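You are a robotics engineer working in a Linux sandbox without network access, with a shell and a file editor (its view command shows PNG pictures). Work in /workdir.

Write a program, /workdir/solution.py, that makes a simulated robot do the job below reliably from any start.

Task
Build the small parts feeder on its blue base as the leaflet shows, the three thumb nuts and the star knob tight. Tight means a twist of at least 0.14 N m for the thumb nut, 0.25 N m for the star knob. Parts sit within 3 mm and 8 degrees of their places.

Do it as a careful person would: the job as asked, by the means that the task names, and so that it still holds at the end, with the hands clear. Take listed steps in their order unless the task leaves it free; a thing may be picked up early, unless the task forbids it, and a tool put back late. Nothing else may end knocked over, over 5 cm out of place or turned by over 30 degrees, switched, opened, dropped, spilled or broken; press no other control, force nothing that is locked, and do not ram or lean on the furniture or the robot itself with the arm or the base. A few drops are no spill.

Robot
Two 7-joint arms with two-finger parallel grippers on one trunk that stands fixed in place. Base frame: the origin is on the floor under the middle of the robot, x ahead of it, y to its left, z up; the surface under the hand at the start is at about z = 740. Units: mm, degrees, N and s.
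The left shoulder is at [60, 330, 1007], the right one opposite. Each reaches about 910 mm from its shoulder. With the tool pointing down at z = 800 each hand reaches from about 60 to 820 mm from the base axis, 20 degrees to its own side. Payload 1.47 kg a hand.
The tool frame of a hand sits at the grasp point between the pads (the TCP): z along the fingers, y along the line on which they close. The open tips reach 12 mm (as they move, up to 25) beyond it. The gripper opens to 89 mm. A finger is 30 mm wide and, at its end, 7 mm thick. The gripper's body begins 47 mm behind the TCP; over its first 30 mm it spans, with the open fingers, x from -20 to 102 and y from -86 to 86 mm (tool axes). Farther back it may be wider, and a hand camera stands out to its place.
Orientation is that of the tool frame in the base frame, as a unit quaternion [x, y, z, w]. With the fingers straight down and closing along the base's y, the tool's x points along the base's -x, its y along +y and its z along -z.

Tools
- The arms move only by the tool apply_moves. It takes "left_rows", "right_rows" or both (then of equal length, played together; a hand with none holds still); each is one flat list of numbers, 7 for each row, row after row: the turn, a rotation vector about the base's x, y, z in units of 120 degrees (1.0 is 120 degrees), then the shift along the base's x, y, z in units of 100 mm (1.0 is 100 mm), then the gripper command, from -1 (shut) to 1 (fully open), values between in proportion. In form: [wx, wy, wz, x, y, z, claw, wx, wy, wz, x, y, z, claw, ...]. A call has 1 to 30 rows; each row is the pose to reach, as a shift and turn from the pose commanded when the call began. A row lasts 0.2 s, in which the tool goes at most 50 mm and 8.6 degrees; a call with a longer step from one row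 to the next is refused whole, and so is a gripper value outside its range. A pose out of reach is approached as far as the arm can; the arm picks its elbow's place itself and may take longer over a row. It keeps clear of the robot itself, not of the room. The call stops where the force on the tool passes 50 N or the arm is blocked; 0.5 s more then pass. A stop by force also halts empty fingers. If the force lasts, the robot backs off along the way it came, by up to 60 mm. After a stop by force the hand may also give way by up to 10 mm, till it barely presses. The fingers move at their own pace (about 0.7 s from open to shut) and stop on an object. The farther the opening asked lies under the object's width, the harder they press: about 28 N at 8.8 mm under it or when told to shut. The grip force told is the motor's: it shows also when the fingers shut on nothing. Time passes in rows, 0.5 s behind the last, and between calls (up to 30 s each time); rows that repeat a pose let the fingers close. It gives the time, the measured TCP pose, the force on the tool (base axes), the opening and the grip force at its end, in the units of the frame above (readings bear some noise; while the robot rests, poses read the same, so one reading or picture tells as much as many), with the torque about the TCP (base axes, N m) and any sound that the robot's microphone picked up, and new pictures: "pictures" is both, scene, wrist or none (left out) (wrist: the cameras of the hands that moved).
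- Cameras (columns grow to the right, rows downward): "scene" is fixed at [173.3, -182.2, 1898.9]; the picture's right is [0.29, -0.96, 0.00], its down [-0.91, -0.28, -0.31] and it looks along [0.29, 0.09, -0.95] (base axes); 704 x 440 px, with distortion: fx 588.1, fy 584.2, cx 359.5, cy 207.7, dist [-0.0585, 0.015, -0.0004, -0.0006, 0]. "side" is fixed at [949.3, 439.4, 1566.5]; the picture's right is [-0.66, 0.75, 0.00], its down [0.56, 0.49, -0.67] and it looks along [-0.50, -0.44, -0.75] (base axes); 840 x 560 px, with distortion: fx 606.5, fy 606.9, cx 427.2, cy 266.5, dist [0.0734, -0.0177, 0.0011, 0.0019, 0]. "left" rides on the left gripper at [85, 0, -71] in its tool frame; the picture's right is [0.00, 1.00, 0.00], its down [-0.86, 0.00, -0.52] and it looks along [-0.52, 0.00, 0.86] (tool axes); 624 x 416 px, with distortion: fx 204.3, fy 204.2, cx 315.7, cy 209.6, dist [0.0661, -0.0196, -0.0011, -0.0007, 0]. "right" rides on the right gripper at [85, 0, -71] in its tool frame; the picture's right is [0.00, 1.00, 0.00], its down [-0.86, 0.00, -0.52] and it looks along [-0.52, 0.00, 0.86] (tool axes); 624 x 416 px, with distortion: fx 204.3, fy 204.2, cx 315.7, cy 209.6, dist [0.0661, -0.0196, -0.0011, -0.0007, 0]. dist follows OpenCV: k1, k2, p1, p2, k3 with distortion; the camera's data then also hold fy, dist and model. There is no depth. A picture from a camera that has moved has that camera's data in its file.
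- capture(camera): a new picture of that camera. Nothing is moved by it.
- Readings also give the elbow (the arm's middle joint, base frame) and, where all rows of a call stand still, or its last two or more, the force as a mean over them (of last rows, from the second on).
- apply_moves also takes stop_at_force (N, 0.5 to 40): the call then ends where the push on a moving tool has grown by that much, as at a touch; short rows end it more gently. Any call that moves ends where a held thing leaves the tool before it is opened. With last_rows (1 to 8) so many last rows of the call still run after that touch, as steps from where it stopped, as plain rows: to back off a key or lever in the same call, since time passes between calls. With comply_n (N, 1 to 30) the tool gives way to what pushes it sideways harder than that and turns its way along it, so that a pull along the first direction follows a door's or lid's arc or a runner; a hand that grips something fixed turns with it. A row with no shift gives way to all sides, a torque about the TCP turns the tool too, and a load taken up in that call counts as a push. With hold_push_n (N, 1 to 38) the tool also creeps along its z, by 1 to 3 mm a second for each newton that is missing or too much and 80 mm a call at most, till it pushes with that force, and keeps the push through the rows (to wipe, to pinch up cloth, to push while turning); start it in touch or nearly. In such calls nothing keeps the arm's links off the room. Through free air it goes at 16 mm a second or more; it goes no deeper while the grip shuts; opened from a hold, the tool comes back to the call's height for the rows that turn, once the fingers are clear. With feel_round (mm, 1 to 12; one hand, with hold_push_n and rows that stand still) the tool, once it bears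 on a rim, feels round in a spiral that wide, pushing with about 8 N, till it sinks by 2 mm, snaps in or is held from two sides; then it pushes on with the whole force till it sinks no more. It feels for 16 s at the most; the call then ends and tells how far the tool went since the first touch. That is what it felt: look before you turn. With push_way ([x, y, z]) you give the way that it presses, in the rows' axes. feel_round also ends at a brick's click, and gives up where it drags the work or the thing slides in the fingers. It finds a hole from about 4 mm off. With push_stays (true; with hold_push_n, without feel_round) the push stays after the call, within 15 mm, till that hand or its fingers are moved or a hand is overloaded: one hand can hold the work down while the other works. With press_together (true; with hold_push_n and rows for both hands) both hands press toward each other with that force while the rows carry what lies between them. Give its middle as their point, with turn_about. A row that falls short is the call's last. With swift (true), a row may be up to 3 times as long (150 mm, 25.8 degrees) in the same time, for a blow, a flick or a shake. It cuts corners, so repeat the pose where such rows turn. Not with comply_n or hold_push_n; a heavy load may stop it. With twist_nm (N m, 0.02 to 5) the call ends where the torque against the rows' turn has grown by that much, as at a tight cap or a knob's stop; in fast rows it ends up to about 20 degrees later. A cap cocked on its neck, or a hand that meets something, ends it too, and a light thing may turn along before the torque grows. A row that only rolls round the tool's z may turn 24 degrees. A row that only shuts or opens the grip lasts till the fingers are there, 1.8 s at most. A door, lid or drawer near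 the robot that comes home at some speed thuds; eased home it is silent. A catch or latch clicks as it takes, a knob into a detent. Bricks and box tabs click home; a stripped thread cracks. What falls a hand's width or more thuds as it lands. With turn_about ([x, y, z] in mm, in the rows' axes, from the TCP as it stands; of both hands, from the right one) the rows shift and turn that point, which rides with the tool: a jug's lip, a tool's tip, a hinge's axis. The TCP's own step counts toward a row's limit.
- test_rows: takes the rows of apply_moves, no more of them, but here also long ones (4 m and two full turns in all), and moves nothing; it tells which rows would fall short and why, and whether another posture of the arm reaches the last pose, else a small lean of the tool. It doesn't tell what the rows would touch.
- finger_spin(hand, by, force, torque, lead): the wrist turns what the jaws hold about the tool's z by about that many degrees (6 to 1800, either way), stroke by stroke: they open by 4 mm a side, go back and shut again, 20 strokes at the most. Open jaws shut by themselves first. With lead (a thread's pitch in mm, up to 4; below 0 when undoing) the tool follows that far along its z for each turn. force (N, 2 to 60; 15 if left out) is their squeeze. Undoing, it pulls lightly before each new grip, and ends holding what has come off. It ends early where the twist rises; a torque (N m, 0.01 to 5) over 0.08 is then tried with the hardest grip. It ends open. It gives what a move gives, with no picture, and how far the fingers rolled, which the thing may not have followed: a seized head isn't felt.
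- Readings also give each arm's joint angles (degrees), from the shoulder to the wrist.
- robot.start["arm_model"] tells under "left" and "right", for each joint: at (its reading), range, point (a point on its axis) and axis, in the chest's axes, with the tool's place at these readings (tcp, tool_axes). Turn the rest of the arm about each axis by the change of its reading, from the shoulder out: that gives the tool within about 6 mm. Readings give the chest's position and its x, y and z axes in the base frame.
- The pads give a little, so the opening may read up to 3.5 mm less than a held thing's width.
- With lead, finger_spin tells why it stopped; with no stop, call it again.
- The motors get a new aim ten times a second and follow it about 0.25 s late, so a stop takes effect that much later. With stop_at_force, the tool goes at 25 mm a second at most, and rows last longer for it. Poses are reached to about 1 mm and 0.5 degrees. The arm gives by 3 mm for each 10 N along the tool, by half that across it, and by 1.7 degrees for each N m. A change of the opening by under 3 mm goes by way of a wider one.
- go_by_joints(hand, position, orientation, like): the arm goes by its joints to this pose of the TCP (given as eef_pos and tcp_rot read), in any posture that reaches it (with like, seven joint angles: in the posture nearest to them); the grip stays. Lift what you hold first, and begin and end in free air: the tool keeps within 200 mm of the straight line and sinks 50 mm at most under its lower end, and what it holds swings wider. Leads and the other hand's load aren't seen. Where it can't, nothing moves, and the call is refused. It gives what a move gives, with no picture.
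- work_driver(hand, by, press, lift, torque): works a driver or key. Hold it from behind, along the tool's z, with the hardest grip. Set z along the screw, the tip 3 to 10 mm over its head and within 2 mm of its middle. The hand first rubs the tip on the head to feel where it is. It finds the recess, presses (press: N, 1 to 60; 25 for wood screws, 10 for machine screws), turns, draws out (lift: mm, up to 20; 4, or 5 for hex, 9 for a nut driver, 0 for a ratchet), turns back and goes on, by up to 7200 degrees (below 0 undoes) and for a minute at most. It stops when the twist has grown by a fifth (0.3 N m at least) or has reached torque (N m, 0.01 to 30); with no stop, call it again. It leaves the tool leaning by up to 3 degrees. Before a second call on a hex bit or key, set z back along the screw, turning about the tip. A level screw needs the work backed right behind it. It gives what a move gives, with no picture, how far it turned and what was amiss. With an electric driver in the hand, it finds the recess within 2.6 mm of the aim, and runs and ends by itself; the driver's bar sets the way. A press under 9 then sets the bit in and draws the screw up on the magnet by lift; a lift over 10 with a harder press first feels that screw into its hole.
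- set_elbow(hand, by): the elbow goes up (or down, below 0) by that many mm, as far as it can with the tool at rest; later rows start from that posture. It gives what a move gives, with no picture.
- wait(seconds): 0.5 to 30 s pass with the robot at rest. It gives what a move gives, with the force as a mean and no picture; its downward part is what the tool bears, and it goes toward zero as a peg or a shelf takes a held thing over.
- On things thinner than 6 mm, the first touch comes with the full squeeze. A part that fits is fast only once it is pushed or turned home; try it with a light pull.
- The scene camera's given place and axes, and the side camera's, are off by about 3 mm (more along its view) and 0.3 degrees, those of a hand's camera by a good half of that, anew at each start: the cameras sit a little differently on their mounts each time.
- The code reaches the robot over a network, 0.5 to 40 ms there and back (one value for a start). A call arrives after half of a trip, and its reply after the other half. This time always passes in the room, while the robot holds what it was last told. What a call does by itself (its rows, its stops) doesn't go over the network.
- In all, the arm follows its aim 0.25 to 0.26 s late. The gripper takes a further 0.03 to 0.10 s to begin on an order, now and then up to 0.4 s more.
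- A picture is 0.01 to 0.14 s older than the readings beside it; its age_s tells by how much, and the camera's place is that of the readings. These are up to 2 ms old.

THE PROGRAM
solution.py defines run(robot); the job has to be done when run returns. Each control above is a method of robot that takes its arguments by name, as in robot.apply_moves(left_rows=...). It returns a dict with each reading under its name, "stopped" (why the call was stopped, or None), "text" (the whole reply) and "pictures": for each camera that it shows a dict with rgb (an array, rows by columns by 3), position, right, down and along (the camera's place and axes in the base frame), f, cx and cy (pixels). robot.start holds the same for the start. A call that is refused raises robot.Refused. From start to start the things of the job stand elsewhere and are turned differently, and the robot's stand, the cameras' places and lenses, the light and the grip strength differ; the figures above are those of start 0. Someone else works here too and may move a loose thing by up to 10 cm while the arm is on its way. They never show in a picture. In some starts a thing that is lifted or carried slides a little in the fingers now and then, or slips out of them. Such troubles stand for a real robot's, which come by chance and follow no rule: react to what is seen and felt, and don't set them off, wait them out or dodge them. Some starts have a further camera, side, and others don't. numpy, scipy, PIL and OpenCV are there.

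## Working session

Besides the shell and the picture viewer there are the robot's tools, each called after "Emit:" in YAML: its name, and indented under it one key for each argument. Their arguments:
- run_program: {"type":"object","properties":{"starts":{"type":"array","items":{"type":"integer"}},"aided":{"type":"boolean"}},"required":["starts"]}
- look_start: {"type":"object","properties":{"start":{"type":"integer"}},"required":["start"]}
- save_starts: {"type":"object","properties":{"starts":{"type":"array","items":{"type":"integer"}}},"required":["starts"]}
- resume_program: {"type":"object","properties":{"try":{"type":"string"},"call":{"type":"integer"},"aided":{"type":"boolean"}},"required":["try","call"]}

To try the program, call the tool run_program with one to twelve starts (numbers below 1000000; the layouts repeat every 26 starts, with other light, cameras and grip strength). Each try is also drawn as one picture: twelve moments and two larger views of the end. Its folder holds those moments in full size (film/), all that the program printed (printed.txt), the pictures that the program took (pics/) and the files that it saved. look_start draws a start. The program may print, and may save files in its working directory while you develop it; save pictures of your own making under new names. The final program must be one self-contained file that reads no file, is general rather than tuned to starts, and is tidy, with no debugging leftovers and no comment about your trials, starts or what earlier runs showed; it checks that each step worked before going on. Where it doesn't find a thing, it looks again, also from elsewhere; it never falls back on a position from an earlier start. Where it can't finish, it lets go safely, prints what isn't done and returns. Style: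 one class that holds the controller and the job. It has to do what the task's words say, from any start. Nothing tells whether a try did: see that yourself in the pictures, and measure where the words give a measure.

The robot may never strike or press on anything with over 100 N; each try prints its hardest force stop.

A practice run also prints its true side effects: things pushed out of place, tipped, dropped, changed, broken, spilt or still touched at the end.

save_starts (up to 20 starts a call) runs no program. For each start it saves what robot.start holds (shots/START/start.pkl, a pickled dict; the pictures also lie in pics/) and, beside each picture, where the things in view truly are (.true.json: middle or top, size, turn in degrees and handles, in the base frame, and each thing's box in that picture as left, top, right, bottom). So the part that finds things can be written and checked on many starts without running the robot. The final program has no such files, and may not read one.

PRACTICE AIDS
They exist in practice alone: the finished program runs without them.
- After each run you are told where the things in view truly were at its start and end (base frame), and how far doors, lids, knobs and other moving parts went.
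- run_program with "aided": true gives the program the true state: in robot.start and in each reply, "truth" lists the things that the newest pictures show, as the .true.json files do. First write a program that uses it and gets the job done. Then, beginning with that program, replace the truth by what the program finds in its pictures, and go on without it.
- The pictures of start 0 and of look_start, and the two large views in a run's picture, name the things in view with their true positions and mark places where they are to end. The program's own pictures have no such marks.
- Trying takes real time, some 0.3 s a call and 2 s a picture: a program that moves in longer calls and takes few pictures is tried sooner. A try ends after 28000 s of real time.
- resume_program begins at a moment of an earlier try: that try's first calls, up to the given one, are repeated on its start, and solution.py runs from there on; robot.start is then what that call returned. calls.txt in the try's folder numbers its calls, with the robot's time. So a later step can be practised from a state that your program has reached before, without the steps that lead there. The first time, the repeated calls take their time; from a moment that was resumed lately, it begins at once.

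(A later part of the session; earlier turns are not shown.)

```bash
cd /workdir && cat src/e_job.py src/n_look.py
```

```text
# ---------------------------------------------------------------- grips and steps

QUARTERS = range(0, 360, 90)
PITCHES = range(-180, 180, 15)


def pinch(point, width, yaw, depth, pitch=0, shift=0, cost=0, fits=False, roll=0):
    """A tool pose in a part's frame. The pads close on a point, with the tips so deep beyond it and their
    middle shifted aside. Only a grip that fits is used to put the part into the feeder."""
    tool = pose(*point, yaw=yaw, roll=roll) @ pose(pitch=pitch) @ DOWN @ pose(x=shift, z=depth - tip_depth(width))
    return Record(pose=tool, point=np.array(point, float), width=width, yaw=yaw, fits=fits, cost=cost + (shift / 10) ** 2)


def from_above(point, width, yaws, depths, shifts=(0,), cost=0, pitches=(0, -12, 12, -25, 25)):
    return [pinch(point, width, yaw, depth, pitch, shift, cost + 0.5 * (depths[0] - depth) + abs(pitch) / 4, True)
            for yaw in yaws for depth in depths for shift in shifts for pitch in pitches]


def from_all_sides(point, width, yaws, depths=(9, 6, 4), cost=0):
    return [pinch(point, width, yaw, depth, pitch, shift, cost + 0.4 * (depths[0] - depth))
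            for yaw in yaws for depth in depths for pitch in PITCHES for shift in (0, -6, 6, -11, 11)]


def when_lying(point, width, yaws, roll=0):
    """Shallow grips for drawing a lying part out of a tight place; rolled by 90 degrees, they close on its ends."""
    return [pinch(point, width, yaw, depth, pitch, shift, 3 - 0.4 * depth, roll=roll)
            for yaw in yaws for depth in (5, 2, -0.5) for pitch in PITCHES[::2] for shift in (0, -6, 6, -11, 11)]


def by_the_rim(radius, height, wall, bearings, depths):
    return [grip for angle in bearings for grip in from_above(
        turn(2, angle) @ (radius, 0, height), wall, (angle + 90, angle - 90), depths)]


def tool_grips(reach, height):
    """Grips for a track tool whose arm ends so far from its body's middle, at that height."""
    return (from_above((0, 0, 28), 18, (0,), (8, 4.5), (4.5, 8)) + from_above((0, 0, 28), 18, (180,), (8, 4.5), (-4.5, -8))
            + from_all_sides((0, 0, 24), 18, (0, 180)) + from_all_sides(((reach - 9) / 2, 0, height), reach + 9, (90, 270), cost=1)
            + when_lying((0, 0, 17), 34, (0, 180), 90) + when_lying((0, 0, 4), 18, (90, 270)))


def part(grips, entry, sure, short=0, push=0, leans=(0,), **thread):
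    """How a part is handled. Entry is the height above its seat at which it meets its counterpart, and
    short the height at which a thread or the fingers stop it. Sure is the match that confirms it in close
    pictures, push the force that seats it, and leans are those at which it may be let go on the table."""
    return Record(grips=grips, entry=entry, sure=sure, short=short, push=push, leans=leans, thread=thread)


PARTS = {
    "feeder base": part([], entry=0, sure=0.6),
    "magnet coil": part(
        from_above((0, 0, 60), 20, (0, 180), (5.5, 2)) + from_above((0, 0, 60), 26.6, (90, 270), (5.5, 2), cost=1)
        + from_all_sides((0, 0, 11), 35.4, (0, 180)) + from_all_sides((0, 0, 11), 43.4, (90, 270)),
        entry=10, sure=0.5, push=10),
    "spring pack": part(
        from_above((7.2, 0, 63), 22, (0, 180), (9, 5), (0, -6, 6)) + from_above((7.2, 0, 63), 20, (90, 270), (6,), cost=1)
        + from_all_sides((7.2, 0, 63), 22, (0, 180)) + from_all_sides((7.2, 0, 63), 20, (90, 270))
        + when_lying((0, 0, 8), 33, (90, 270)) + when_lying((7.2, 0, 63), 20, (90, 270)),
        entry=10, sure=0.25, push=10),
    "drive plate": part(
        from_above((0, 0, 22), 41.5, ROUND, (9, 7)) + from_all_sides((0, 0, 22), 41.5, ROUND, (6,)),
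        entry=19, sure=1.1, push=10),
    "thumb nut": part(
        from_above((0, 0, 9), 19, ROUND, (3, 1.5), pitches=(0,)) + from_all_sides((0, 0, 9), 19, ROUND, (6, 4))
        + when_lying((0, 0, 7.4), 14.7, (0, 180), 90) + when_lying((0, 0, 9), 19, QUARTERS),
        entry=12, sure=0.75, short=8, leans=(0, 15, 90, 105), tight=0.14, squeeze=10),
    "drive cover": part(by_the_rim(80.7, 79, 3.5, ROUND, (8,)), entry=10, sure=0.7, short=7),
    "feeder bowl": part(by_the_rim(80, 29, 4, (*range(60, 160, 20), 207, 270, 335), (15, 11, 7, 1)), entry=4.5, sure=0.9),
    "centre cone": part(
        from_above((0, 0, 5), 54, ROUND, (3, 0)) + from_all_sides((0, 0, 6.5), 54, ROUND, (7, 3)),
        entry=37, sure=0.9, push=6, leans=(0, 15, 90, 105)),
    "clamp washer": part(from_above((0, 0, 1.5), 27.8, ROUND, (4.5, 1)), entry=19, sure=0.4, short=4),
    "star knob": part(
        from_above((0, 0, 23), 37.8, range(0, 360, 60), (8,), pitches=(0,)) + from_all_sides((0, 0, 23), 37.8, range(0, 360, 60)),
        entry=16, sure=0.35, short=12.5, leans=(0, 90, 105), tight=0.25, squeeze=4.5),
    "light gate": part(tool_grips(34.2, 25), entry=16, sure=0.6, push=15),
    "air jet": part(tool_grips(25.5, 26), entry=16, sure=0.6, push=15),
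    "track wiper": part(tool_grips(27, 22), entry=16, sure=0.6, push=15),
}
# The leaflet's steps: each part, the thing that carries it, and its seat in that thing's frame.
STEPS = [Record(name=name, carrier=carrier, seat=seat) for name, carrier, seats in (
    ("magnet coil", "feeder base", [pose(z=24)]),
    ("spring pack", "feeder base", [raised(pocket, 24) for pocket in POCKETS]),
    ("drive plate", "feeder base", [pose(z=94)]),
    ("thumb nut", "drive plate", [raised(pocket @ STUD, 7) for pocket in POCKETS]),
    ("drive cover", "feeder base", [pose(z=24)]),
    ("feeder bowl", "drive plate", [pose(z=34)]),
    ("centre cone", "feeder bowl", [pose(z=4)]),
    ("clamp washer", "feeder bowl", [pose(z=22)]),
    ("star knob", "feeder bowl", [pose(z=25)]),
    *((name, "feeder bowl", [raised(LUGS[name], 24) @ pose(yaw=180)]) for name in LUGS)) for seat in seats]
SEARCH_ORDER = ["drive cover", "feeder bowl", "drive plate", "holders", "magnet coil", "spring pack", "light gate",
                "track wiper", "air jet", "thumb nut", "centre cone", "star knob", "clamp washer"]
WASHER_POST = pose(z=16)


def facing_out(x, y, z, tilt=0):
    """A tool pose with the camera on the far side, the fingers tilted away from the robot."""
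    return pose(x, y, z, pitch=-tilt) @ pose(yaw=180) @ DOWN


def new_thing(name, place, quality):
    """A thing in the room. Its pose is stale while it is lost; it is checked if it has had a close look
    since anything was last picked up; its step is set once it is built in."""
    return Record(name=name, model=SHAPES[name], pose=place, quality=quality, lost=False, checked=False,
                  step=None, grip=None, taken=None, grasp=None)


def alike(model, place):
    """The poses in which a model looks as it does at a pose."""
    return [place @ pose(yaw=angle) for angle in range(0, 360, model.period or 30)]


def nearest_alike(model, place, other):
    """Of all poses in which a model looks as it does at a pose, the one nearest to another."""
    yaw = bearing(place[:3, :2].T @ other[:3, 0])
    return place @ pose(yaw=round(yaw / model.period) * model.period if model.period else yaw)


def grounded(model, place):
    """A pose set down on the table or a holder, if it is within a picture's error of that."""
    gaps = TABLE + np.array([0, 8, 16]) - lowest(model, place)
    return raised(place, gaps[np.abs(gaps) < 2.5].sum())


def squared(model, place):
    """A pose that looks the same, with a round thing's y axis level."""
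    return place @ pose(yaw=bearing(place[2, :2])) if model.period == 0 and 9 < lean(place) < 171 else place


def flattened(place):
    """A pose at the origin, turned the shortest way until one of its axes is plumb."""
    axis = place[:3, np.abs(place[2, :3]).argmax()]
    return frame(swing(axis, (0, 0, np.sign(axis[2]))) @ place[:3, :3], (0, 0, 0))


def workable(tool):
    """Whether the fingers point downward and close along a nearly level line."""
    return tool[2, 2] < -0.17 and abs(tool[2, 1]) < 0.6


def cheaper(best, pickup, leave, goal, fits, extra=0):
    """The better of a move and a new one, which takes a thing by that pickup and leaves it at the goal."""
    if leave is None:
        return best
    cost = pickup.cost + leave.cost + extra + np.abs(leave.joints - pickup.take.joints).max() / 150
    return best if best and best.cost <= cost else Record(**{**vars(pickup), "cost": cost}, leave=leave, goal=goal, fits=fits)


def vantages(hand, point, reach):
    """Tool poses whose camera has a point well in its picture from about so far off, and a cost for each."""
    outward = bearing(point - SHOULDER[hand])
    rotations = [(turn(2, outward) @ turn(1, -tilt) @ turn(2, yaw) @ DOWN[:3, :3], tilt)
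                 for tilt in (0, 20, 40) for yaw in range(0, 360, 45)]
    ways = [turn(2, outward + angle) @ turn(1, slant)[:, 2] for slant in (15, 30, 45) for angle in ROUND]
    return [(frame(rotation, point + way * reach * far - rotation @ HAND_CAMERA[:3, 3]), tilt / 30 + 4 * (far - 1))
            for rotation, tilt in rotations for way in ways for far in (1, 1.25, 1.6, 2.1)
            if way @ rotation @ HAND_CAMERA[:3, 2] < -0.85]


class FeederBuilder:
    """Looks, plans and moves; build() does the job."""

    def __init__(self, robot):
        self.robot, self.reading = robot, dict(robot.start)
        self.aim = {hand: self.tool(hand) for hand in HANDS}
        self.claw = dict.fromkeys(HANDS, OPEN)
        self.mounts = {camera: np.eye(4) for camera in robot.start["pictures"]}
        self.tints = {}
        self.things, self.failures = [], []
        self.base = self.held = None
        self.hand = HANDS[0]
        self.area = BENCH

    # ------------------------------------------------------------ looking

    def picture(self, camera):
        """A raw view, with the solids of the robot that may cover parts of it."""
        view = bare_view(camera, self.robot.capture(camera=camera)["pictures"][camera])
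        if camera in HANDS:
            view.given = shifted(view.given, self.tool(camera)[:3, 3] - (view.given @ inverse(HAND_CAMERA))[:3, 3])
        view.pose, view.covers = view.given @ self.mounts[camera], []
        for hand in HANDS:
            view.covers += moved(gripper(round(self.opening(hand)))[:10 if hand == camera else None], self.tool(hand))
            bends = skeleton(hand, self.joints(hand))[0]
            view.covers += [ring(0, 85, (-50, norm(b - a) + 50), "white", frame(swing((0, 0, 1), b - a), a))
                            for a, b in zip(bends, bends[1:]) if hand != camera]
        return view

    def snap(self):
        """A view from the working hand, once it rests and, if it is empty, has opened."""
        self.set_claw(self.claw[self.hand] if self.held else OPEN)
        return develop(self.picture(self.hand), self.tints[self.hand])

    def sweep(self, places):
        """Raw views from places given for the left hand; the right one takes their mirror images."""
        views = []
        for hand in (self.hand, OTHER[self.hand]):
            self.use(hand)
            for x, y, tilt in places:
                for z in range(945, 1100, 50):
                    place = facing_out(x, -SIDE[hand] * y, z, tilt)
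                    joints = posture(hand, place)
                    if joints is not None and self.room(joints, self.load_balls(), self.cloud()) > 25 and self.travel(place):
                        self.stay()
                        views.append(self.picture(hand))
                        break
        self.park()
        return views + [self.picture(camera) for camera in self.mounts if camera not in HANDS]

    def overview(self, aside=0):
        """New views of the whole table."""
        near, far = self.area[0, 0] + 130 + aside, min(self.area[0, 0] + 330 + aside, 690)
        views = self.sweep([(near, 400 - aside, 0), (far, 400 - aside, 22), (far, 130 - aside, 22), (near, 130 - aside, 0)])
        return [develop(view, self.tints[view.camera]) for view in views]

    def look_at(self, thing, count):
        """Close views of a thing from directions well apart."""
        point, points = apply(thing.pose, thing.model.centre), apply(thing.pose, surface_points(thing.model, 24))
        balls, cloud, blockers, views = np.vstack([hand_balls(OPEN), self.load_balls()]), self.cloud(), self.solids(thing), []
        places, costs = map(np.array, zip(*vantages(self.hand, point, max(105 + thing.model.radius, FLOOR + 105 - point[2]))))
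        eyes = (places @ HAND_CAMERA)[:, :3, 3]
        for _ in range(count):
            here, options = self.aim[self.hand], []
            guesses = costs + norm(places[:, :3, 3] - here[:3, 3]) / 300 + angle_between(places[:, :3, 0], here[:3, 0]) / 70
            for view in views:
                guesses += np.maximum(55 - angle_between(eyes - point, view.pose[:3, 3] - point), 0) / 8
            for index in np.argsort(guesses):
                joints = posture(self.hand, places[index])
                if joints is not None and self.room(joints, balls, cloud) > 18:
                    covered = hidden(blockers + moved(gripper(OPEN)[:10], places[index]), points, eyes[index]).mean()
                    options.append((guesses[index] + 5 * covered + strain(joints) / 3 + np.abs(joints - self.joints()).max() / 120, index))
                if len(options) == 30:
                    break
            if any(self.travel(places[index], 1 + rank // 2) for rank, (_, index) in enumerate(sorted(options)[:4])):
                views.append(self.snap())
        return views

    def spot(self, name, views, area, count=1, heights=(0,)):
        """New things of one kind that the views may show, the likeliest first."""
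        model, others, found, things = SHAPES[name], self.solids(), [], []
        for spot in likely_spots(model, views, area, others, count + 9, heights):
            found.append(find_at(model, spot, views, others))
            things = []
            for place, quality in sorted(found, key=lambda pair: -pair[1]):
                if all(norm(apply(place, model.centre) - apply(other.pose, model.centre)) > 0.6 * model.radius for other in things):
                    things.append(new_thing(name, grounded(model, place), quality))
            if len(found) > count and sum(thing.quality > 0.95 for thing in things) >= count:
                break
        return things

    def calibrate(self, views):
        """Correct the mounts of the hands' cameras, and the place of the base, by views of it from all round."""
        close = []
        for hand in (self.hand, OTHER[self.hand]):
            self.use(hand)
            target = apply(self.base.pose, (0, 0, 34))
            outward = pose(yaw=bearing(target - SHOULDER[hand]))
            for yaw, tilt, reach in ((-130, 0, 230), (-45, -15, 200), (45, -15, 230), (130, 0, 200)):
                for extra, farther in itertools.product((0, -15, -30), (0, 40)):
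                    turned = outward @ pose(pitch=extra) @ pose(yaw=180 + yaw) @ pose(pitch=tilt) @ DOWN
                    place = shifted(turned, target - apply(turned @ HAND_CAMERA, (0, 0, reach + farther)))
                    joints = posture(hand, place)
                    if joints is not None and self.room(joints, self.load_balls(), self.cloud()) > 5 and self.travel(place):
                        close.append(self.snap())
                        break
        model = self.base.model
        starts = spread_over(self.base.pose[None, :3, :3], np.zeros(3),
                             grid_over(self.base.pose[:2, 3] + [(-20, -20), (20, 20)], 2, TABLE).reshape(-1, 3))
        start = starts[rate(model, starts, close, 2).argmax()].astype(float)
        self.base.pose = refine(model, start, close, (4, 3, 2, 1.5, 1, 0.7, 0.7), (20, 20, 0.1, 0.2, 0.2, 20), mounts=self.mounts)
        fixed = [view for view in views if view.camera not in HANDS]
        refine(model, self.base.pose, fixed, (12, 8, 5, 3, 2, 1), (0.01,) * 6, mounts=self.mounts)
        for view in views:
            view.pose = view.given @ self.mounts[view.camera]
        return close

    def survey(self):
        """Find the table, the base, the fixtures and all parts."""
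        self.use(OTHER[self.hand])
        views = self.sweep([(340, 400, 0), (400, 130, 15)])
        self.tints = {camera: np.median([table_colour(view) for view in views if view.camera == camera], 0) for camera in self.mounts}
        views = [develop(view, self.tints[view.camera]) for view in views]
        self.area = table_span(views)
        for name in ("feeder base", "leaflet"):
            self.things += self.spot(name, views, self.area)[:1]
        self.base = self.things[0]
        views = self.calibrate(views) + self.overview()
        self.area = table_span(views)
        self.things[1:] = []
        self.things += self.spot("leaflet", views, self.area)[:1]
        doubtful = []
        for name in SEARCH_ORDER:
            count, area, heights = max(1, sum(step.name == name for step in STEPS)), self.area, (0,)
            if name == "clamp washer":
                area, heights = (self.named("holders")[0].pose @ WASHER_POST)[:2, 3] + [(-8, -8), (8, 8)], (16,)
            found = self.spot(name, views, area, count, heights)
            found += [new_thing(name, self.base.pose, 0) for _ in range(count + 1)]
            self.things += found[:count]
            doubtful += [thing for thing in found[:count] if name in PARTS
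                         and thing.quality < max(PARTS[name].sure, found[count].quality + 0.25)]
        for thing in doubtful:
            thing.lost = True

    def named(self, name):
        return [thing for thing in self.things if thing.name == name]

    def match(self, thing, views, *more):
        """How well views agree with a thing's pose, and how much of it they show past the other things and more solids."""
        total, shown = judge(thing.model, thing.pose, views, self.solids(thing) + list(more), 0.8)
        return total / (shown + 0.1), shown

    def gone(self, thing, views, *more):
        quality, shown = self.match(thing, views, *more)
        return shown > 0.6 and quality < 0.1

    def audit(self, views, point):
        """Mark the loose parts round a point as lost that the views show to be gone from their places."""
        for thing in self.loose():
            if not (thing.lost or thing.checked) and norm(thing.pose[:3, 3] - point) < 150 + thing.model.radius:
                thing.lost = self.gone(thing, views)

    def lose(self, thing, place):
        """Note that a thing has fallen from a pose, and where it would land."""
        points, others = surface_points(thing.model, 200), self.solids(thing)
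        while lowest(thing.model, place) > TABLE + 2 and (distance(others, apply(place, points)) < 0).mean() < 0.02:
            place = raised(place, -3)
        thing.pose, thing.lost = place, True

    def inspect(self, thing):
        """Look closely at a thing and correct its pose, or mark it as lost. Gives the views."""
        model, views = thing.model, self.look_at(thing, 2 + (thing.lost or lean(thing.pose) > 9 or thing.name == "thumb nut"))
        place, thing.quality = find_at(model, apply(thing.pose, anchor_of(model)), views, self.solids(thing), thing.pose)
        thing.lost, thing.checked = thing.quality < PARTS[thing.name].sure, True
        if not thing.lost and thing is self.base:
            self.move_feeder(grounded(model, place) @ inverse(thing.pose))
        elif not thing.lost:
            thing.pose = squared(model, grounded(model, place))
        return views

    def locate(self, thing):
        """Make sure of a loose thing's pose; where it is gone, search near by and then everywhere."""
        last, views = thing.pose, self.inspect(thing)
        self.audit(views, last[:3, 3])
        for aside in (None, 0, 60, -40):
            if not thing.lost:
                return
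            area = np.clip(last[:2, 3] + [(-160, -160), (160, 160)], *self.area) if aside is None else self.area
            views = views if aside is None else self.overview(aside)
            for guess in self.spot(thing.name, views, area, 1, self.levels(area)):
                if thing.lost and guess.quality > PARTS[thing.name].sure / 3:
                    change = guess.pose @ inverse(thing.pose)
                    for moving in self.feeder() if thing is self.base else [thing]:
                        moving.pose = change @ moving.pose
                    self.use(self.nearest_hand(thing.pose))
                    self.inspect(thing)
        if thing.lost:
            raise RuntimeError(f"the {thing.name} is not to be found")

    def levels(self, area):
        """The heights above the table at which a loose thing may rest in an area."""
        tops = {"feeder base": 34, "drive plate": 7, "feeder bowl": 4}
        return [0] + [thing.pose[2, 3] + tops[thing.name] - TABLE for thing in self.feeder()
                      if thing.name in tops and norm(np.clip(thing.pose[:2, 3], *area) - thing.pose[:2, 3]) < 80]

    def feeder(self):
        return [self.base] + [thing for thing in self.things if thing.step]

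    def track(self, carrier, views, *more):
        """Correct the place of the whole feeder by views of one of its large parts."""
        place = refine(carrier.model, carrier.pose, views, (2.5, 1.5, 1, 0.7), (0.7, 0.7, 0.02, 0.02, 0.02, 0.5),
                       self.solids(carrier) + list(more))
        self.move_feeder(place @ inverse(carrier.pose))

    def move_feeder(self, change):
        for thing in self.feeder():
            thing.pose = change @ thing.pose

    def nearest_hand(self, place):
        return min(HANDS, key=lambda hand: norm(place[:3, 3] - SHOULDER[hand]) - 60 * (hand == self.hand))
```

```bash
cd /workdir && cat src/d_search.py
```

```text
# ---------------------------------------------------------------- finding a model in pictures

SPIRAL = np.arange(160)
DIRECTIONS = (turn(2, 137.508 * SPIRAL) @ turn(1, np.degrees(np.arccos(1 - (SPIRAL + 0.5) / 80))))[:, :, 2]
BENCH = np.array([(170, -680), (980, 680)])
CHANCE_EDGE = 0.12
ROUND = range(0, 360, 30)


def draw_evenly(rows, weights, count):
    """So many rows, picked in proportion to the weights."""
    marks = (np.arange(count) * 0.618034 + 0.3) % 1 * weights.sum()
    return rows[np.searchsorted(np.cumsum(weights), marks)] if len(rows) else np.zeros((count, rows.shape[1]))


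def surface_points(model, count):
    return draw_evenly(model.surface[:, :3], model.surface[:, 6], count)


def homogeneous(vectors, last):
    return np.vstack([vectors.T, np.full(len(vectors), last)]).astype(np.float32)


def sketch(model, eye, count, blockers=(), place=pose()):
    """Samples of what an eye sees of a model: surface points, edge points and edge directions; the
    surface points' materials; and the whole area and length that the samples stand for."""
    edges, surface = seen_edges(model, eye, blockers, place), seen_surface(model, eye, blockers, place)
    length = edges[:, 6] * np.sqrt(1.000001 - dot(edges[:, 3:6], unit(eye - edges[:, :3])) ** 2)
    area = surface[:, 6] * dot(surface[:, 3:6], unit(eye - surface[:, :3]))
    edges, surface = draw_evenly(edges, length, count), draw_evenly(surface, area, count)
    samples = np.array([homogeneous(surface[:, :3], 1), homogeneous(edges[:, :3], 1), homogeneous(edges[:, 3:6], 0)])
    return samples, surface[:, 7].astype(np.int32), np.array([area.sum(), length.sum()])


def aspects(model):
    """The model's sketches from all directions, and their mean area and length."""
    if not model.aspects:
        sketches = [sketch(model, model.centre + way * (300 + model.radius), 64) for way in DIRECTIONS]
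        samples, materials, sizes = map(np.array, zip(*sketches))
        model.aspects = samples, materials, sizes, sizes.mean(0)
    return model.aspects


def in_picture(view, poses, samples):
    """Homogeneous picture coordinates of groups of samples, for each pose."""
    return np.moveaxis((view.lens @ inverse(view.pose)[:3] @ poses).astype(np.float32)[:, None] @ samples, 0, 2)


def edge_match(view, points, directions, blur):
    """For each pose, how strongly the picture shows the sampled edges within blur pixels."""
    columns, rows = points[:2] / np.maximum(points[2], 1)
    x, y = directions[0] - columns * directions[2], directions[1] - rows * directions[2]
    field = edge_field(view, columns, rows, blur)
    return ((field[..., 0] * (y * y - x * x) - 2 * field[..., 1] * x * y) / (x * x + y * y + 1e-6)).mean(1)


def placed(poses, points):
    """Points of a model at each of many poses."""
    return points @ poses[:, :3, :3].transpose(0, 2, 1) + poses[:, None, :3, 3]


def hole_match(model, view, poses):
    """For each pose, how much darker than their rims those of the model's holes look that face the camera."""
    total = 0
    for place, radius in model.holes:
        points = placed(poses, np.vstack([place[:3, 3], polygon(1.7 * radius, 0, 8, place)[1:]]))
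        light = sample(view.light, *project(view, points)[:2], cv2.INTER_LINEAR) + 15.0
        contrast = np.tanh(3 * np.log(np.sort(light[:, 1:])[:, 1] / light[:, 0])).clip(-0.2) * (light.min(1) > 15)
        facing = dot(poses[:, :3, :3] @ place[:3, 2], unit(view.pose[:3, 3] - points[:, 0]))
        total += contrast * (2 * facing).clip(0, 1) / len(model.holes)
    return total


def evidence(model, view, poses, samples, materials, sizes, blur):
    """How well a view bears out a sketch at each pose, and how much of the model it shows."""
    surface, points, directions = in_picture(view, poses, samples)
    scale = view.focal / max(surface[2].mean(), 60)
    bins = sample(view.bins, *surface[:2] / np.maximum(surface[2], 1))
    area, length = np.transpose(sizes / aspects(model)[3]) * min(scale, 1.2) ** 2
    colour, shown = VOTES.take(materials * VOTES.shape[1] + bins).mean(1), (bins > 0).mean(1)
    lines = edge_match(view, points, directions, blur * scale) - CHANCE_EDGE * shown
    holes = hole_match(model, view, poses) if blur < 2.5 else 0
    return 2 * lines * length + (colour + holes) * area, shown * area


def rate(model, poses, views, blur, count=64):
    """The evidence for each of many poses; edges may be about blur mm off."""
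    samples, materials, sizes, _ = aspects(model)
    total, centres = np.zeros(len(poses)), poses[:, :3, :3] @ model.centre + poses[:, :3, 3]
    for view in views:
        columns, rows, depth = project(view, centres)
        margin, (height, width) = model.radius * view.focal / depth / 2, view.free.shape
        inside = np.flatnonzero((np.minimum(columns, rows) > -margin) & (np.maximum(columns - width, rows - height) < margin) & (depth > 40))
        for first in range(0, len(inside), 600):
            chosen = inside[first:first + 600]
            way = (view.pose[:3, 3] - centres[chosen])[:, None] @ poses[chosen, :3, :3]
            side = (way[:, 0] @ DIRECTIONS.T).argmax(1)
            total[chosen] += evidence(model, view, poses[chosen], samples[side, ..., :count], materials[side, :count], sizes[side], blur)[0]
    return total


def judge(model, place, views, blockers=(), blur=0.3):
    """The evidence for one pose with all that hides it taken into account, and how much of it shows."""
    total = np.zeros(2)
    for view in views:
        seen = sketch(model, apply(inverse(place), view.pose[:3, 3]), 256, blockers, place)
        total += np.ravel(evidence(model, view, place[None], *seen, blur))
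    return total


def surrounded(model, place, views):
    """How much the table round a thing has the thing's own colour."""
    around = pose(*apply(place, model.centre)[:2], TABLE)
    grid = polygon(model.radius + 8, 0, 32, around)[None]
    return colour_layer(views, model.mark, grid).clip(0).mean() if model.mark else 0


def nearest_views(views, point, count):
    """The views that show a point largest."""
    views = [view for view in views if sample(view.free, *project(view, point[None])[:2])[0]]
    return sorted(views, key=lambda view: norm(view.pose[:3, 3] - point) / view.focal)[:count]


def spread_over(rotations, anchor, spots):
    """All poses with one of the rotations that put a point of the model at one of the spots."""
    poses = np.tile(np.eye(4, dtype=np.float32), (len(rotations), len(spots), 1, 1))
    poses[..., :3, :3] = rotations[:, None]
    poses[..., :3, 3] = spots - (rotations @ anchor)[:, None]
    return poses.reshape(-1, 4, 4)


def lowest(model, poses):
    """The height of the model's lowest point at each pose."""
    return (poses[..., 2, :3] @ model.corners.T).min(-1) + poses[..., 2, 3]


def distinct(model, poses, scores, count, apart):
    """The best poses that lie so many mm apart from each other."""
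    order = np.argsort(scores)[:-4000:-1]
    probes = model.centre + np.eye(3)[0 if model.period in (360, None) else 2:] * model.radius * 0.6
    marks = placed(poses[order], np.vstack([model.centre, probes]))
    chosen, left = [], np.ones(len(order), bool)
    while left.any() and len(chosen) < count:
        chosen.append(left.argmax())
        left &= norm(marks - marks[chosen[-1]]).max(1) > apart
    return poses[order[chosen]].astype(float)


def climb(model, seeds, views, blurs, freedom, floor=None):
    """Improve poses by rounds of small random changes. Freedom weighs shifts and turns in the base's axes."""
    random = np.random.default_rng(0)
    for blur in blurs:
        size = blur * np.asarray(freedom) * np.repeat([0.8, 70 / model.radius], 3)
        changes = np.array([np.eye(4)] + [twist(vector) for vector in random.normal(size=(47, 6)) * size])
        centres = placed(seeds, model.centre[None])
        trials = changes @ seeds[:, None]
        trials[..., :3, 3] += centres - (changes[:, :3, :3] @ centres[..., None])[..., 0]
        if floor is not None:
            trials[..., 2, 3] += np.maximum(floor - lowest(model, trials), 0)
        scores = rate(model, trials.reshape(-1, 4, 4), views, blur).reshape(len(seeds), -1)
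        seeds = trials[np.arange(len(seeds)), scores.argmax(1)]
    return seeds, scores.max(1)


def colour_layer(views, material, grid):
    """How far the views agree that the points of a grid have a material's colour."""
    votes, weights = 0, 0.3
    for view in views:
        columns, rows, depth = project(view, grid)
        bins = sample(view.bins, columns, rows)
        weight = np.minimum(view.focal / depth, 1) * (bins > 0)
        votes, weights = votes + weight * VOTES[MATERIALS.index(material), bins].clip(-0.3), weights + weight
    return cv2.GaussianBlur(votes / weights, (0, 0), 1.5)


def table_span(views):
    """The near right and the far left corner of the table."""
    grid = grid_over(BENCH, 5, TABLE)
    bare = cv2.morphologyEx((colour_layer(views, "table", grid) > 0.05).astype(np.uint8), cv2.MORPH_OPEN, np.ones((5, 5)))
    xs, ys = grid[0, bare.mean(0) > 0.2, 0], grid[bare.mean(1) > 0.2, 0, 1]
    return np.array([(xs.min(), ys.min()), (xs.max(), ys.max())])


def attitudes(model, tumbled):
    """Rotations to try for a thing that rests on a level surface, or for one that may lean or lie any way."""
    step = min(900 / model.radius, 22.5)
    if model.period is None:
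        return turn(2, middles(-12, 12, step)[0])
    if not tumbled:
        return np.vstack([turn(2, middles(0, 360 if pitch % 180 else model.period or 1, step)[0]) @ turn(1, pitch)
                          for pitch in model.rests])
    if not model.mark:
        return np.array([turn(2, yaw) @ turn(1, pitch) for yaw in ROUND for pitch in (5, 12, 20)])
    leans = [turn(1, a) for a in range(0, 181 if model.period < 360 else 360, 30 if model.period else 45)]
    leans += [turn(0, a) for a in (60, 90, 120, -60, -90, -120) if model.period >= 180]
    return np.array([turn(2, yaw) @ rotation for yaw in middles(0, 360, step)[0] for rotation in leans])


def anchor_of(model):
    """The point of a model that is searched for: the middle of its marking colour, or its centre."""
    if not model.mark:
        return model.centre
    marked = model.surface[model.surface[:, 7] == MATERIALS.index(model.mark)]
    return np.average(marked[:, :3], 0, marked[:, 6])


def likely_spots(model, views, area, others, count, heights=(0,)):
    """The likeliest places for a model's anchor, if it rests at one of the heights above the table."""
    anchor = anchor_of(model)
    if model.mark:
        levels = np.unique(np.add.outer(heights, range(6, 50, 8)) // 8 * 8 + 6)
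        grids = np.array([grid_over(area, 3, TABLE + level) for level in levels])
        layers = [colour_layer(views, model.mark, grid) for grid in grids]
        layers = np.array([layer - cv2.blur(layer, (35, 35)).clip(0) for layer in layers])
        layers[layers > 0.02] *= distance(others, grids[layers > 0.02]) > 1
        best = layers.max(0)
        peaks = (layers == best) & (best == cv2.dilate(best, np.ones((9, 9)))) & (best > 0.02)
        spots = grids[peaks][np.argsort(-layers[peaks])]
    else:
        step = np.clip(model.radius / 9, 4, 14)
        grid = np.vstack([grid_over(area, step, TABLE + anchor[2] + z).reshape(-1, 3) for z in heights])
        fixture = model.period is None
        poses = spread_over(attitudes(model, False)[::2] if fixture else np.eye(3)[None], anchor, grid)
        probes = placed(poses, surface_points(model, int(model.radius / 10)))
        inside = distance(others, probes.reshape(-1, 3)).reshape(len(poses), -1) < (4 if fixture else -1)
        poses = poses[inside.mean(1) < 0.15]
        seeds = distinct(model, poses, rate(model, poses, views, step * 0.4, 40 if fixture else 16), 40 + 4 * count, 2 * step)
        seeds, scores = climb(model, seeds, views, step * np.array([0.5, 0.3]), (1, 1, 0, 0, 0, fixture))
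        poses = distinct(model, seeds, scores, count, model.radius / 3)
        spots = poses[:, :3, :3] @ anchor + poses[:, :3, 3]
    return spots[distance(others, spots) > -1][:count]


def best_along(model, place, views, moves, count):
    """Of a series of turns or slides, those at which the few features that tell them apart match best."""
    edges, surface = model.edges, model.surface
    way = unit(apply(inverse(moves[0]) @ moves[1], edges[:, :3]) - edges[:, :3])
    edges = draw_evenly(edges, edges[:, 6] * (np.abs(dot(way, edges[:, 3:6])) < 0.9) * (norm(edges[:, 7:10]) == 0), 150)
    boxes = [s for s in model.solids if s.kind == "box" and s.drawn]
    surface = surface[(surface[:, 5] > 0.9) & (distance(boxes, surface[:, :3]) < 0.1)]
    samples = np.array([homogeneous(edges[:, :3], 1), homogeneous(edges[:, 3:6], 0)])
    poses, total = place @ np.array(moves), 0
    for view in views:
        scale = view.focal / norm(view.pose[:3, 3] - apply(place, model.centre))
        match = edge_match(view, *in_picture(view, poses, samples), scale * model.radius ** 0.5 / 8) + hole_match(model, view, poses)
        if len(surface) and model.period:
            bins = sample(view.bins, *project(view, placed(poses, surface[:, :3]))[:2])
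            match += 0.3 * VOTES[surface[:, 7].astype(int), bins].mean(1)
        total += min(scale, 1.2) ** 2 * match
    return distinct(model, poses, total, count, 8)


def off_rest(model, place):
    """How far a pose leans from the nearest pitch at which the model can rest."""
    return min((lean(place) - pitch for pitch in model.rests), key=abs)


def polish(model, place, views, blockers, tumbled):
    """Refine a loose thing's pose, and set it at a resting pitch if it is near one."""
    reaches = (12, 8, 6, 4) * (model.period is None) + (3, 2, 1.5, 1, 0.7)
    if tumbled:
        place = refine(model, place, views, reaches, (8, 8, 8, 15, 15, 0.01 if model.period == 0 else 15), blockers)
    if abs(off_rest(model, place)) > min(9, 200 / model.radius):
        return place
    pitch = lean(place) - off_rest(model, place)
    rotation = swing(place[:3, 2], turn(2, bearing(place[:3, 2])) @ turn(1, pitch)[:, 2]) @ place[:3, :3]
    place = frame(rotation, apply(place, model.centre)) @ pose(*-model.centre)
    leeway = (8, 8, 0.3 if model.period is None else 8, 0.3, 0.3, 0.01 if model.period == 0 and abs(rotation[2, 2]) > 0.99 else 15)
    return refine(model, place, views, reaches, leeway, blockers, pivot=frame(rotation.T, model.centre))


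def floating(model, place, others):
    """How far a pose lies above the table or the broad solid that would bear it, or below that; 5 mm at the most."""
    points = apply(place, model.corners)
    low, drops = points[:, 2].min(), np.linspace(-5, 5, 41)
    feet = points[points[:, 2] < low + 1.5] - drops[:, None, None] * (0, 0, 1)
    inside = distance([s for s in others if s.size[1] > 5], feet.reshape(-1, 3)).reshape(len(drops), -1) < 0
    borne = (inside.mean(1) > 0.25) | (low - drops < TABLE) | (drops == 5)
    return 0 if borne[0] and low > TABLE + 9 else drops[borne.argmax()]


def overlap(model, place, others):
    """The share of a model that lies inside other solids."""
    rows = draw_evenly(model.surface, model.surface[:, 6], 80)
    return (distance(others, apply(place, rows[:, :3] - rows[:, 3:6])) < 0).mean()


def doubt(model, place, others):
    """What speaks against a pose by itself: it floats, is sunk into its ground or into another thing, or leans where it could rest."""
    leaning = (abs(off_rest(model, place)) > 2) * (0.05 if len(model.rests) == 1 else 0.25)
    upside_down = 0.1 * (lean(place) > 120 and model.period > 0)
    sunk = 5 * max(overlap(model, place, others) - 0.3, 0)
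    return max(abs(floating(model, place, others)) - 0.7, 0) * 1.6 / model.radius + leaning + upside_down + sunk


def candidates(model, spot, views, others, tumbled):
    """A few refined poses that match well with the model's anchor near a spot."""
    anchor, step, small = anchor_of(model), np.clip(model.radius / 7, 4, 12), model.radius < 60
    window = np.outer((-1, 1), (1, 1)) * step * (1 + (model.radius > 35))
    heights = np.arange(-3, 3) * step if tumbled and not small else (0,)
    poses = spread_over(attitudes(model, tumbled), anchor, spot + np.vstack([grid_over(window, step, z).reshape(-1, 3) for z in heights]))
    poses[:, 2, 3] += (TABLE - lowest(model, poses)).clip(0)
    count = 3 if tumbled else 1 + len(model.rests)
    seeds = distinct(model, poses, rate(model, poses, views, step * 0.5, 24), 5 * count, step * 1.2)
    freedom = (1, 1, small or tumbled, tumbled, tumbled, 1)
    seeds, scores = climb(model, seeds, views, step * np.array([0.5, 0.4, 0.3, 0.2]), freedom, TABLE - 1)
    places = [polish(model, seed, views, others, tumbled) for seed in distinct(model, seeds, scores, count, 3)]
    if model.period is None:
        for way in ((0, 1), (1, 0)):
            slides = [pose(*np.multiply(way, length)) for length in range(-200, 200, 2)]
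            places += [polish(model, best_along(model, place, views, slides, 1)[0], views, others, False) for place in places[-2:]]
    elif model.mark:
        flip = pose(*anchor, roll=180) @ pose(*-anchor)
        places += [polish(model, place @ flip, views, others, tumbled) for place in places[:2] if tumbled or len(model.rests) > 1]
    elif model.period:
        turns = [pose(yaw=angle) for angle in range(model.period)]
        places += [polish(model, turned, views, others, tumbled)
                   for place, count in zip(places, (3, 1)) for turned in best_along(model, place, views, turns, count)]
    return places


def likeliest(model, places, views, others):
    """The pose that the views bear out best, and how well they agree with it."""
    ratings = np.array([judge(model, place, views, others) for place in places])
    doubts = np.array([doubt(model, place, others) for place in places])
    best = np.argmax(ratings[:, 0] - doubts * ratings[:, 1].max())
    total, shown = ratings[best]
    return places[best], total / (shown + 0.3) - doubts[best] - surrounded(model, places[best], views)


def find_at(model, spot, views, others, last=None):
    """The best pose for a model whose anchor is near a spot, and how well the pictures agree with it.
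    Given its last known pose, this is tried too, and even a large part is allowed to lean."""
    views = nearest_views(views, spot, 7 if model.period is not None else 16)
    places = candidates(model, spot, views, others, False)
    if model.mark or last is not None:
        places += candidates(model, spot, views, others, True)
    if last is not None:
        places.append(polish(model, last, views, others, abs(off_rest(model, last)) > 2))
    return likeliest(model, places, views, others)
```

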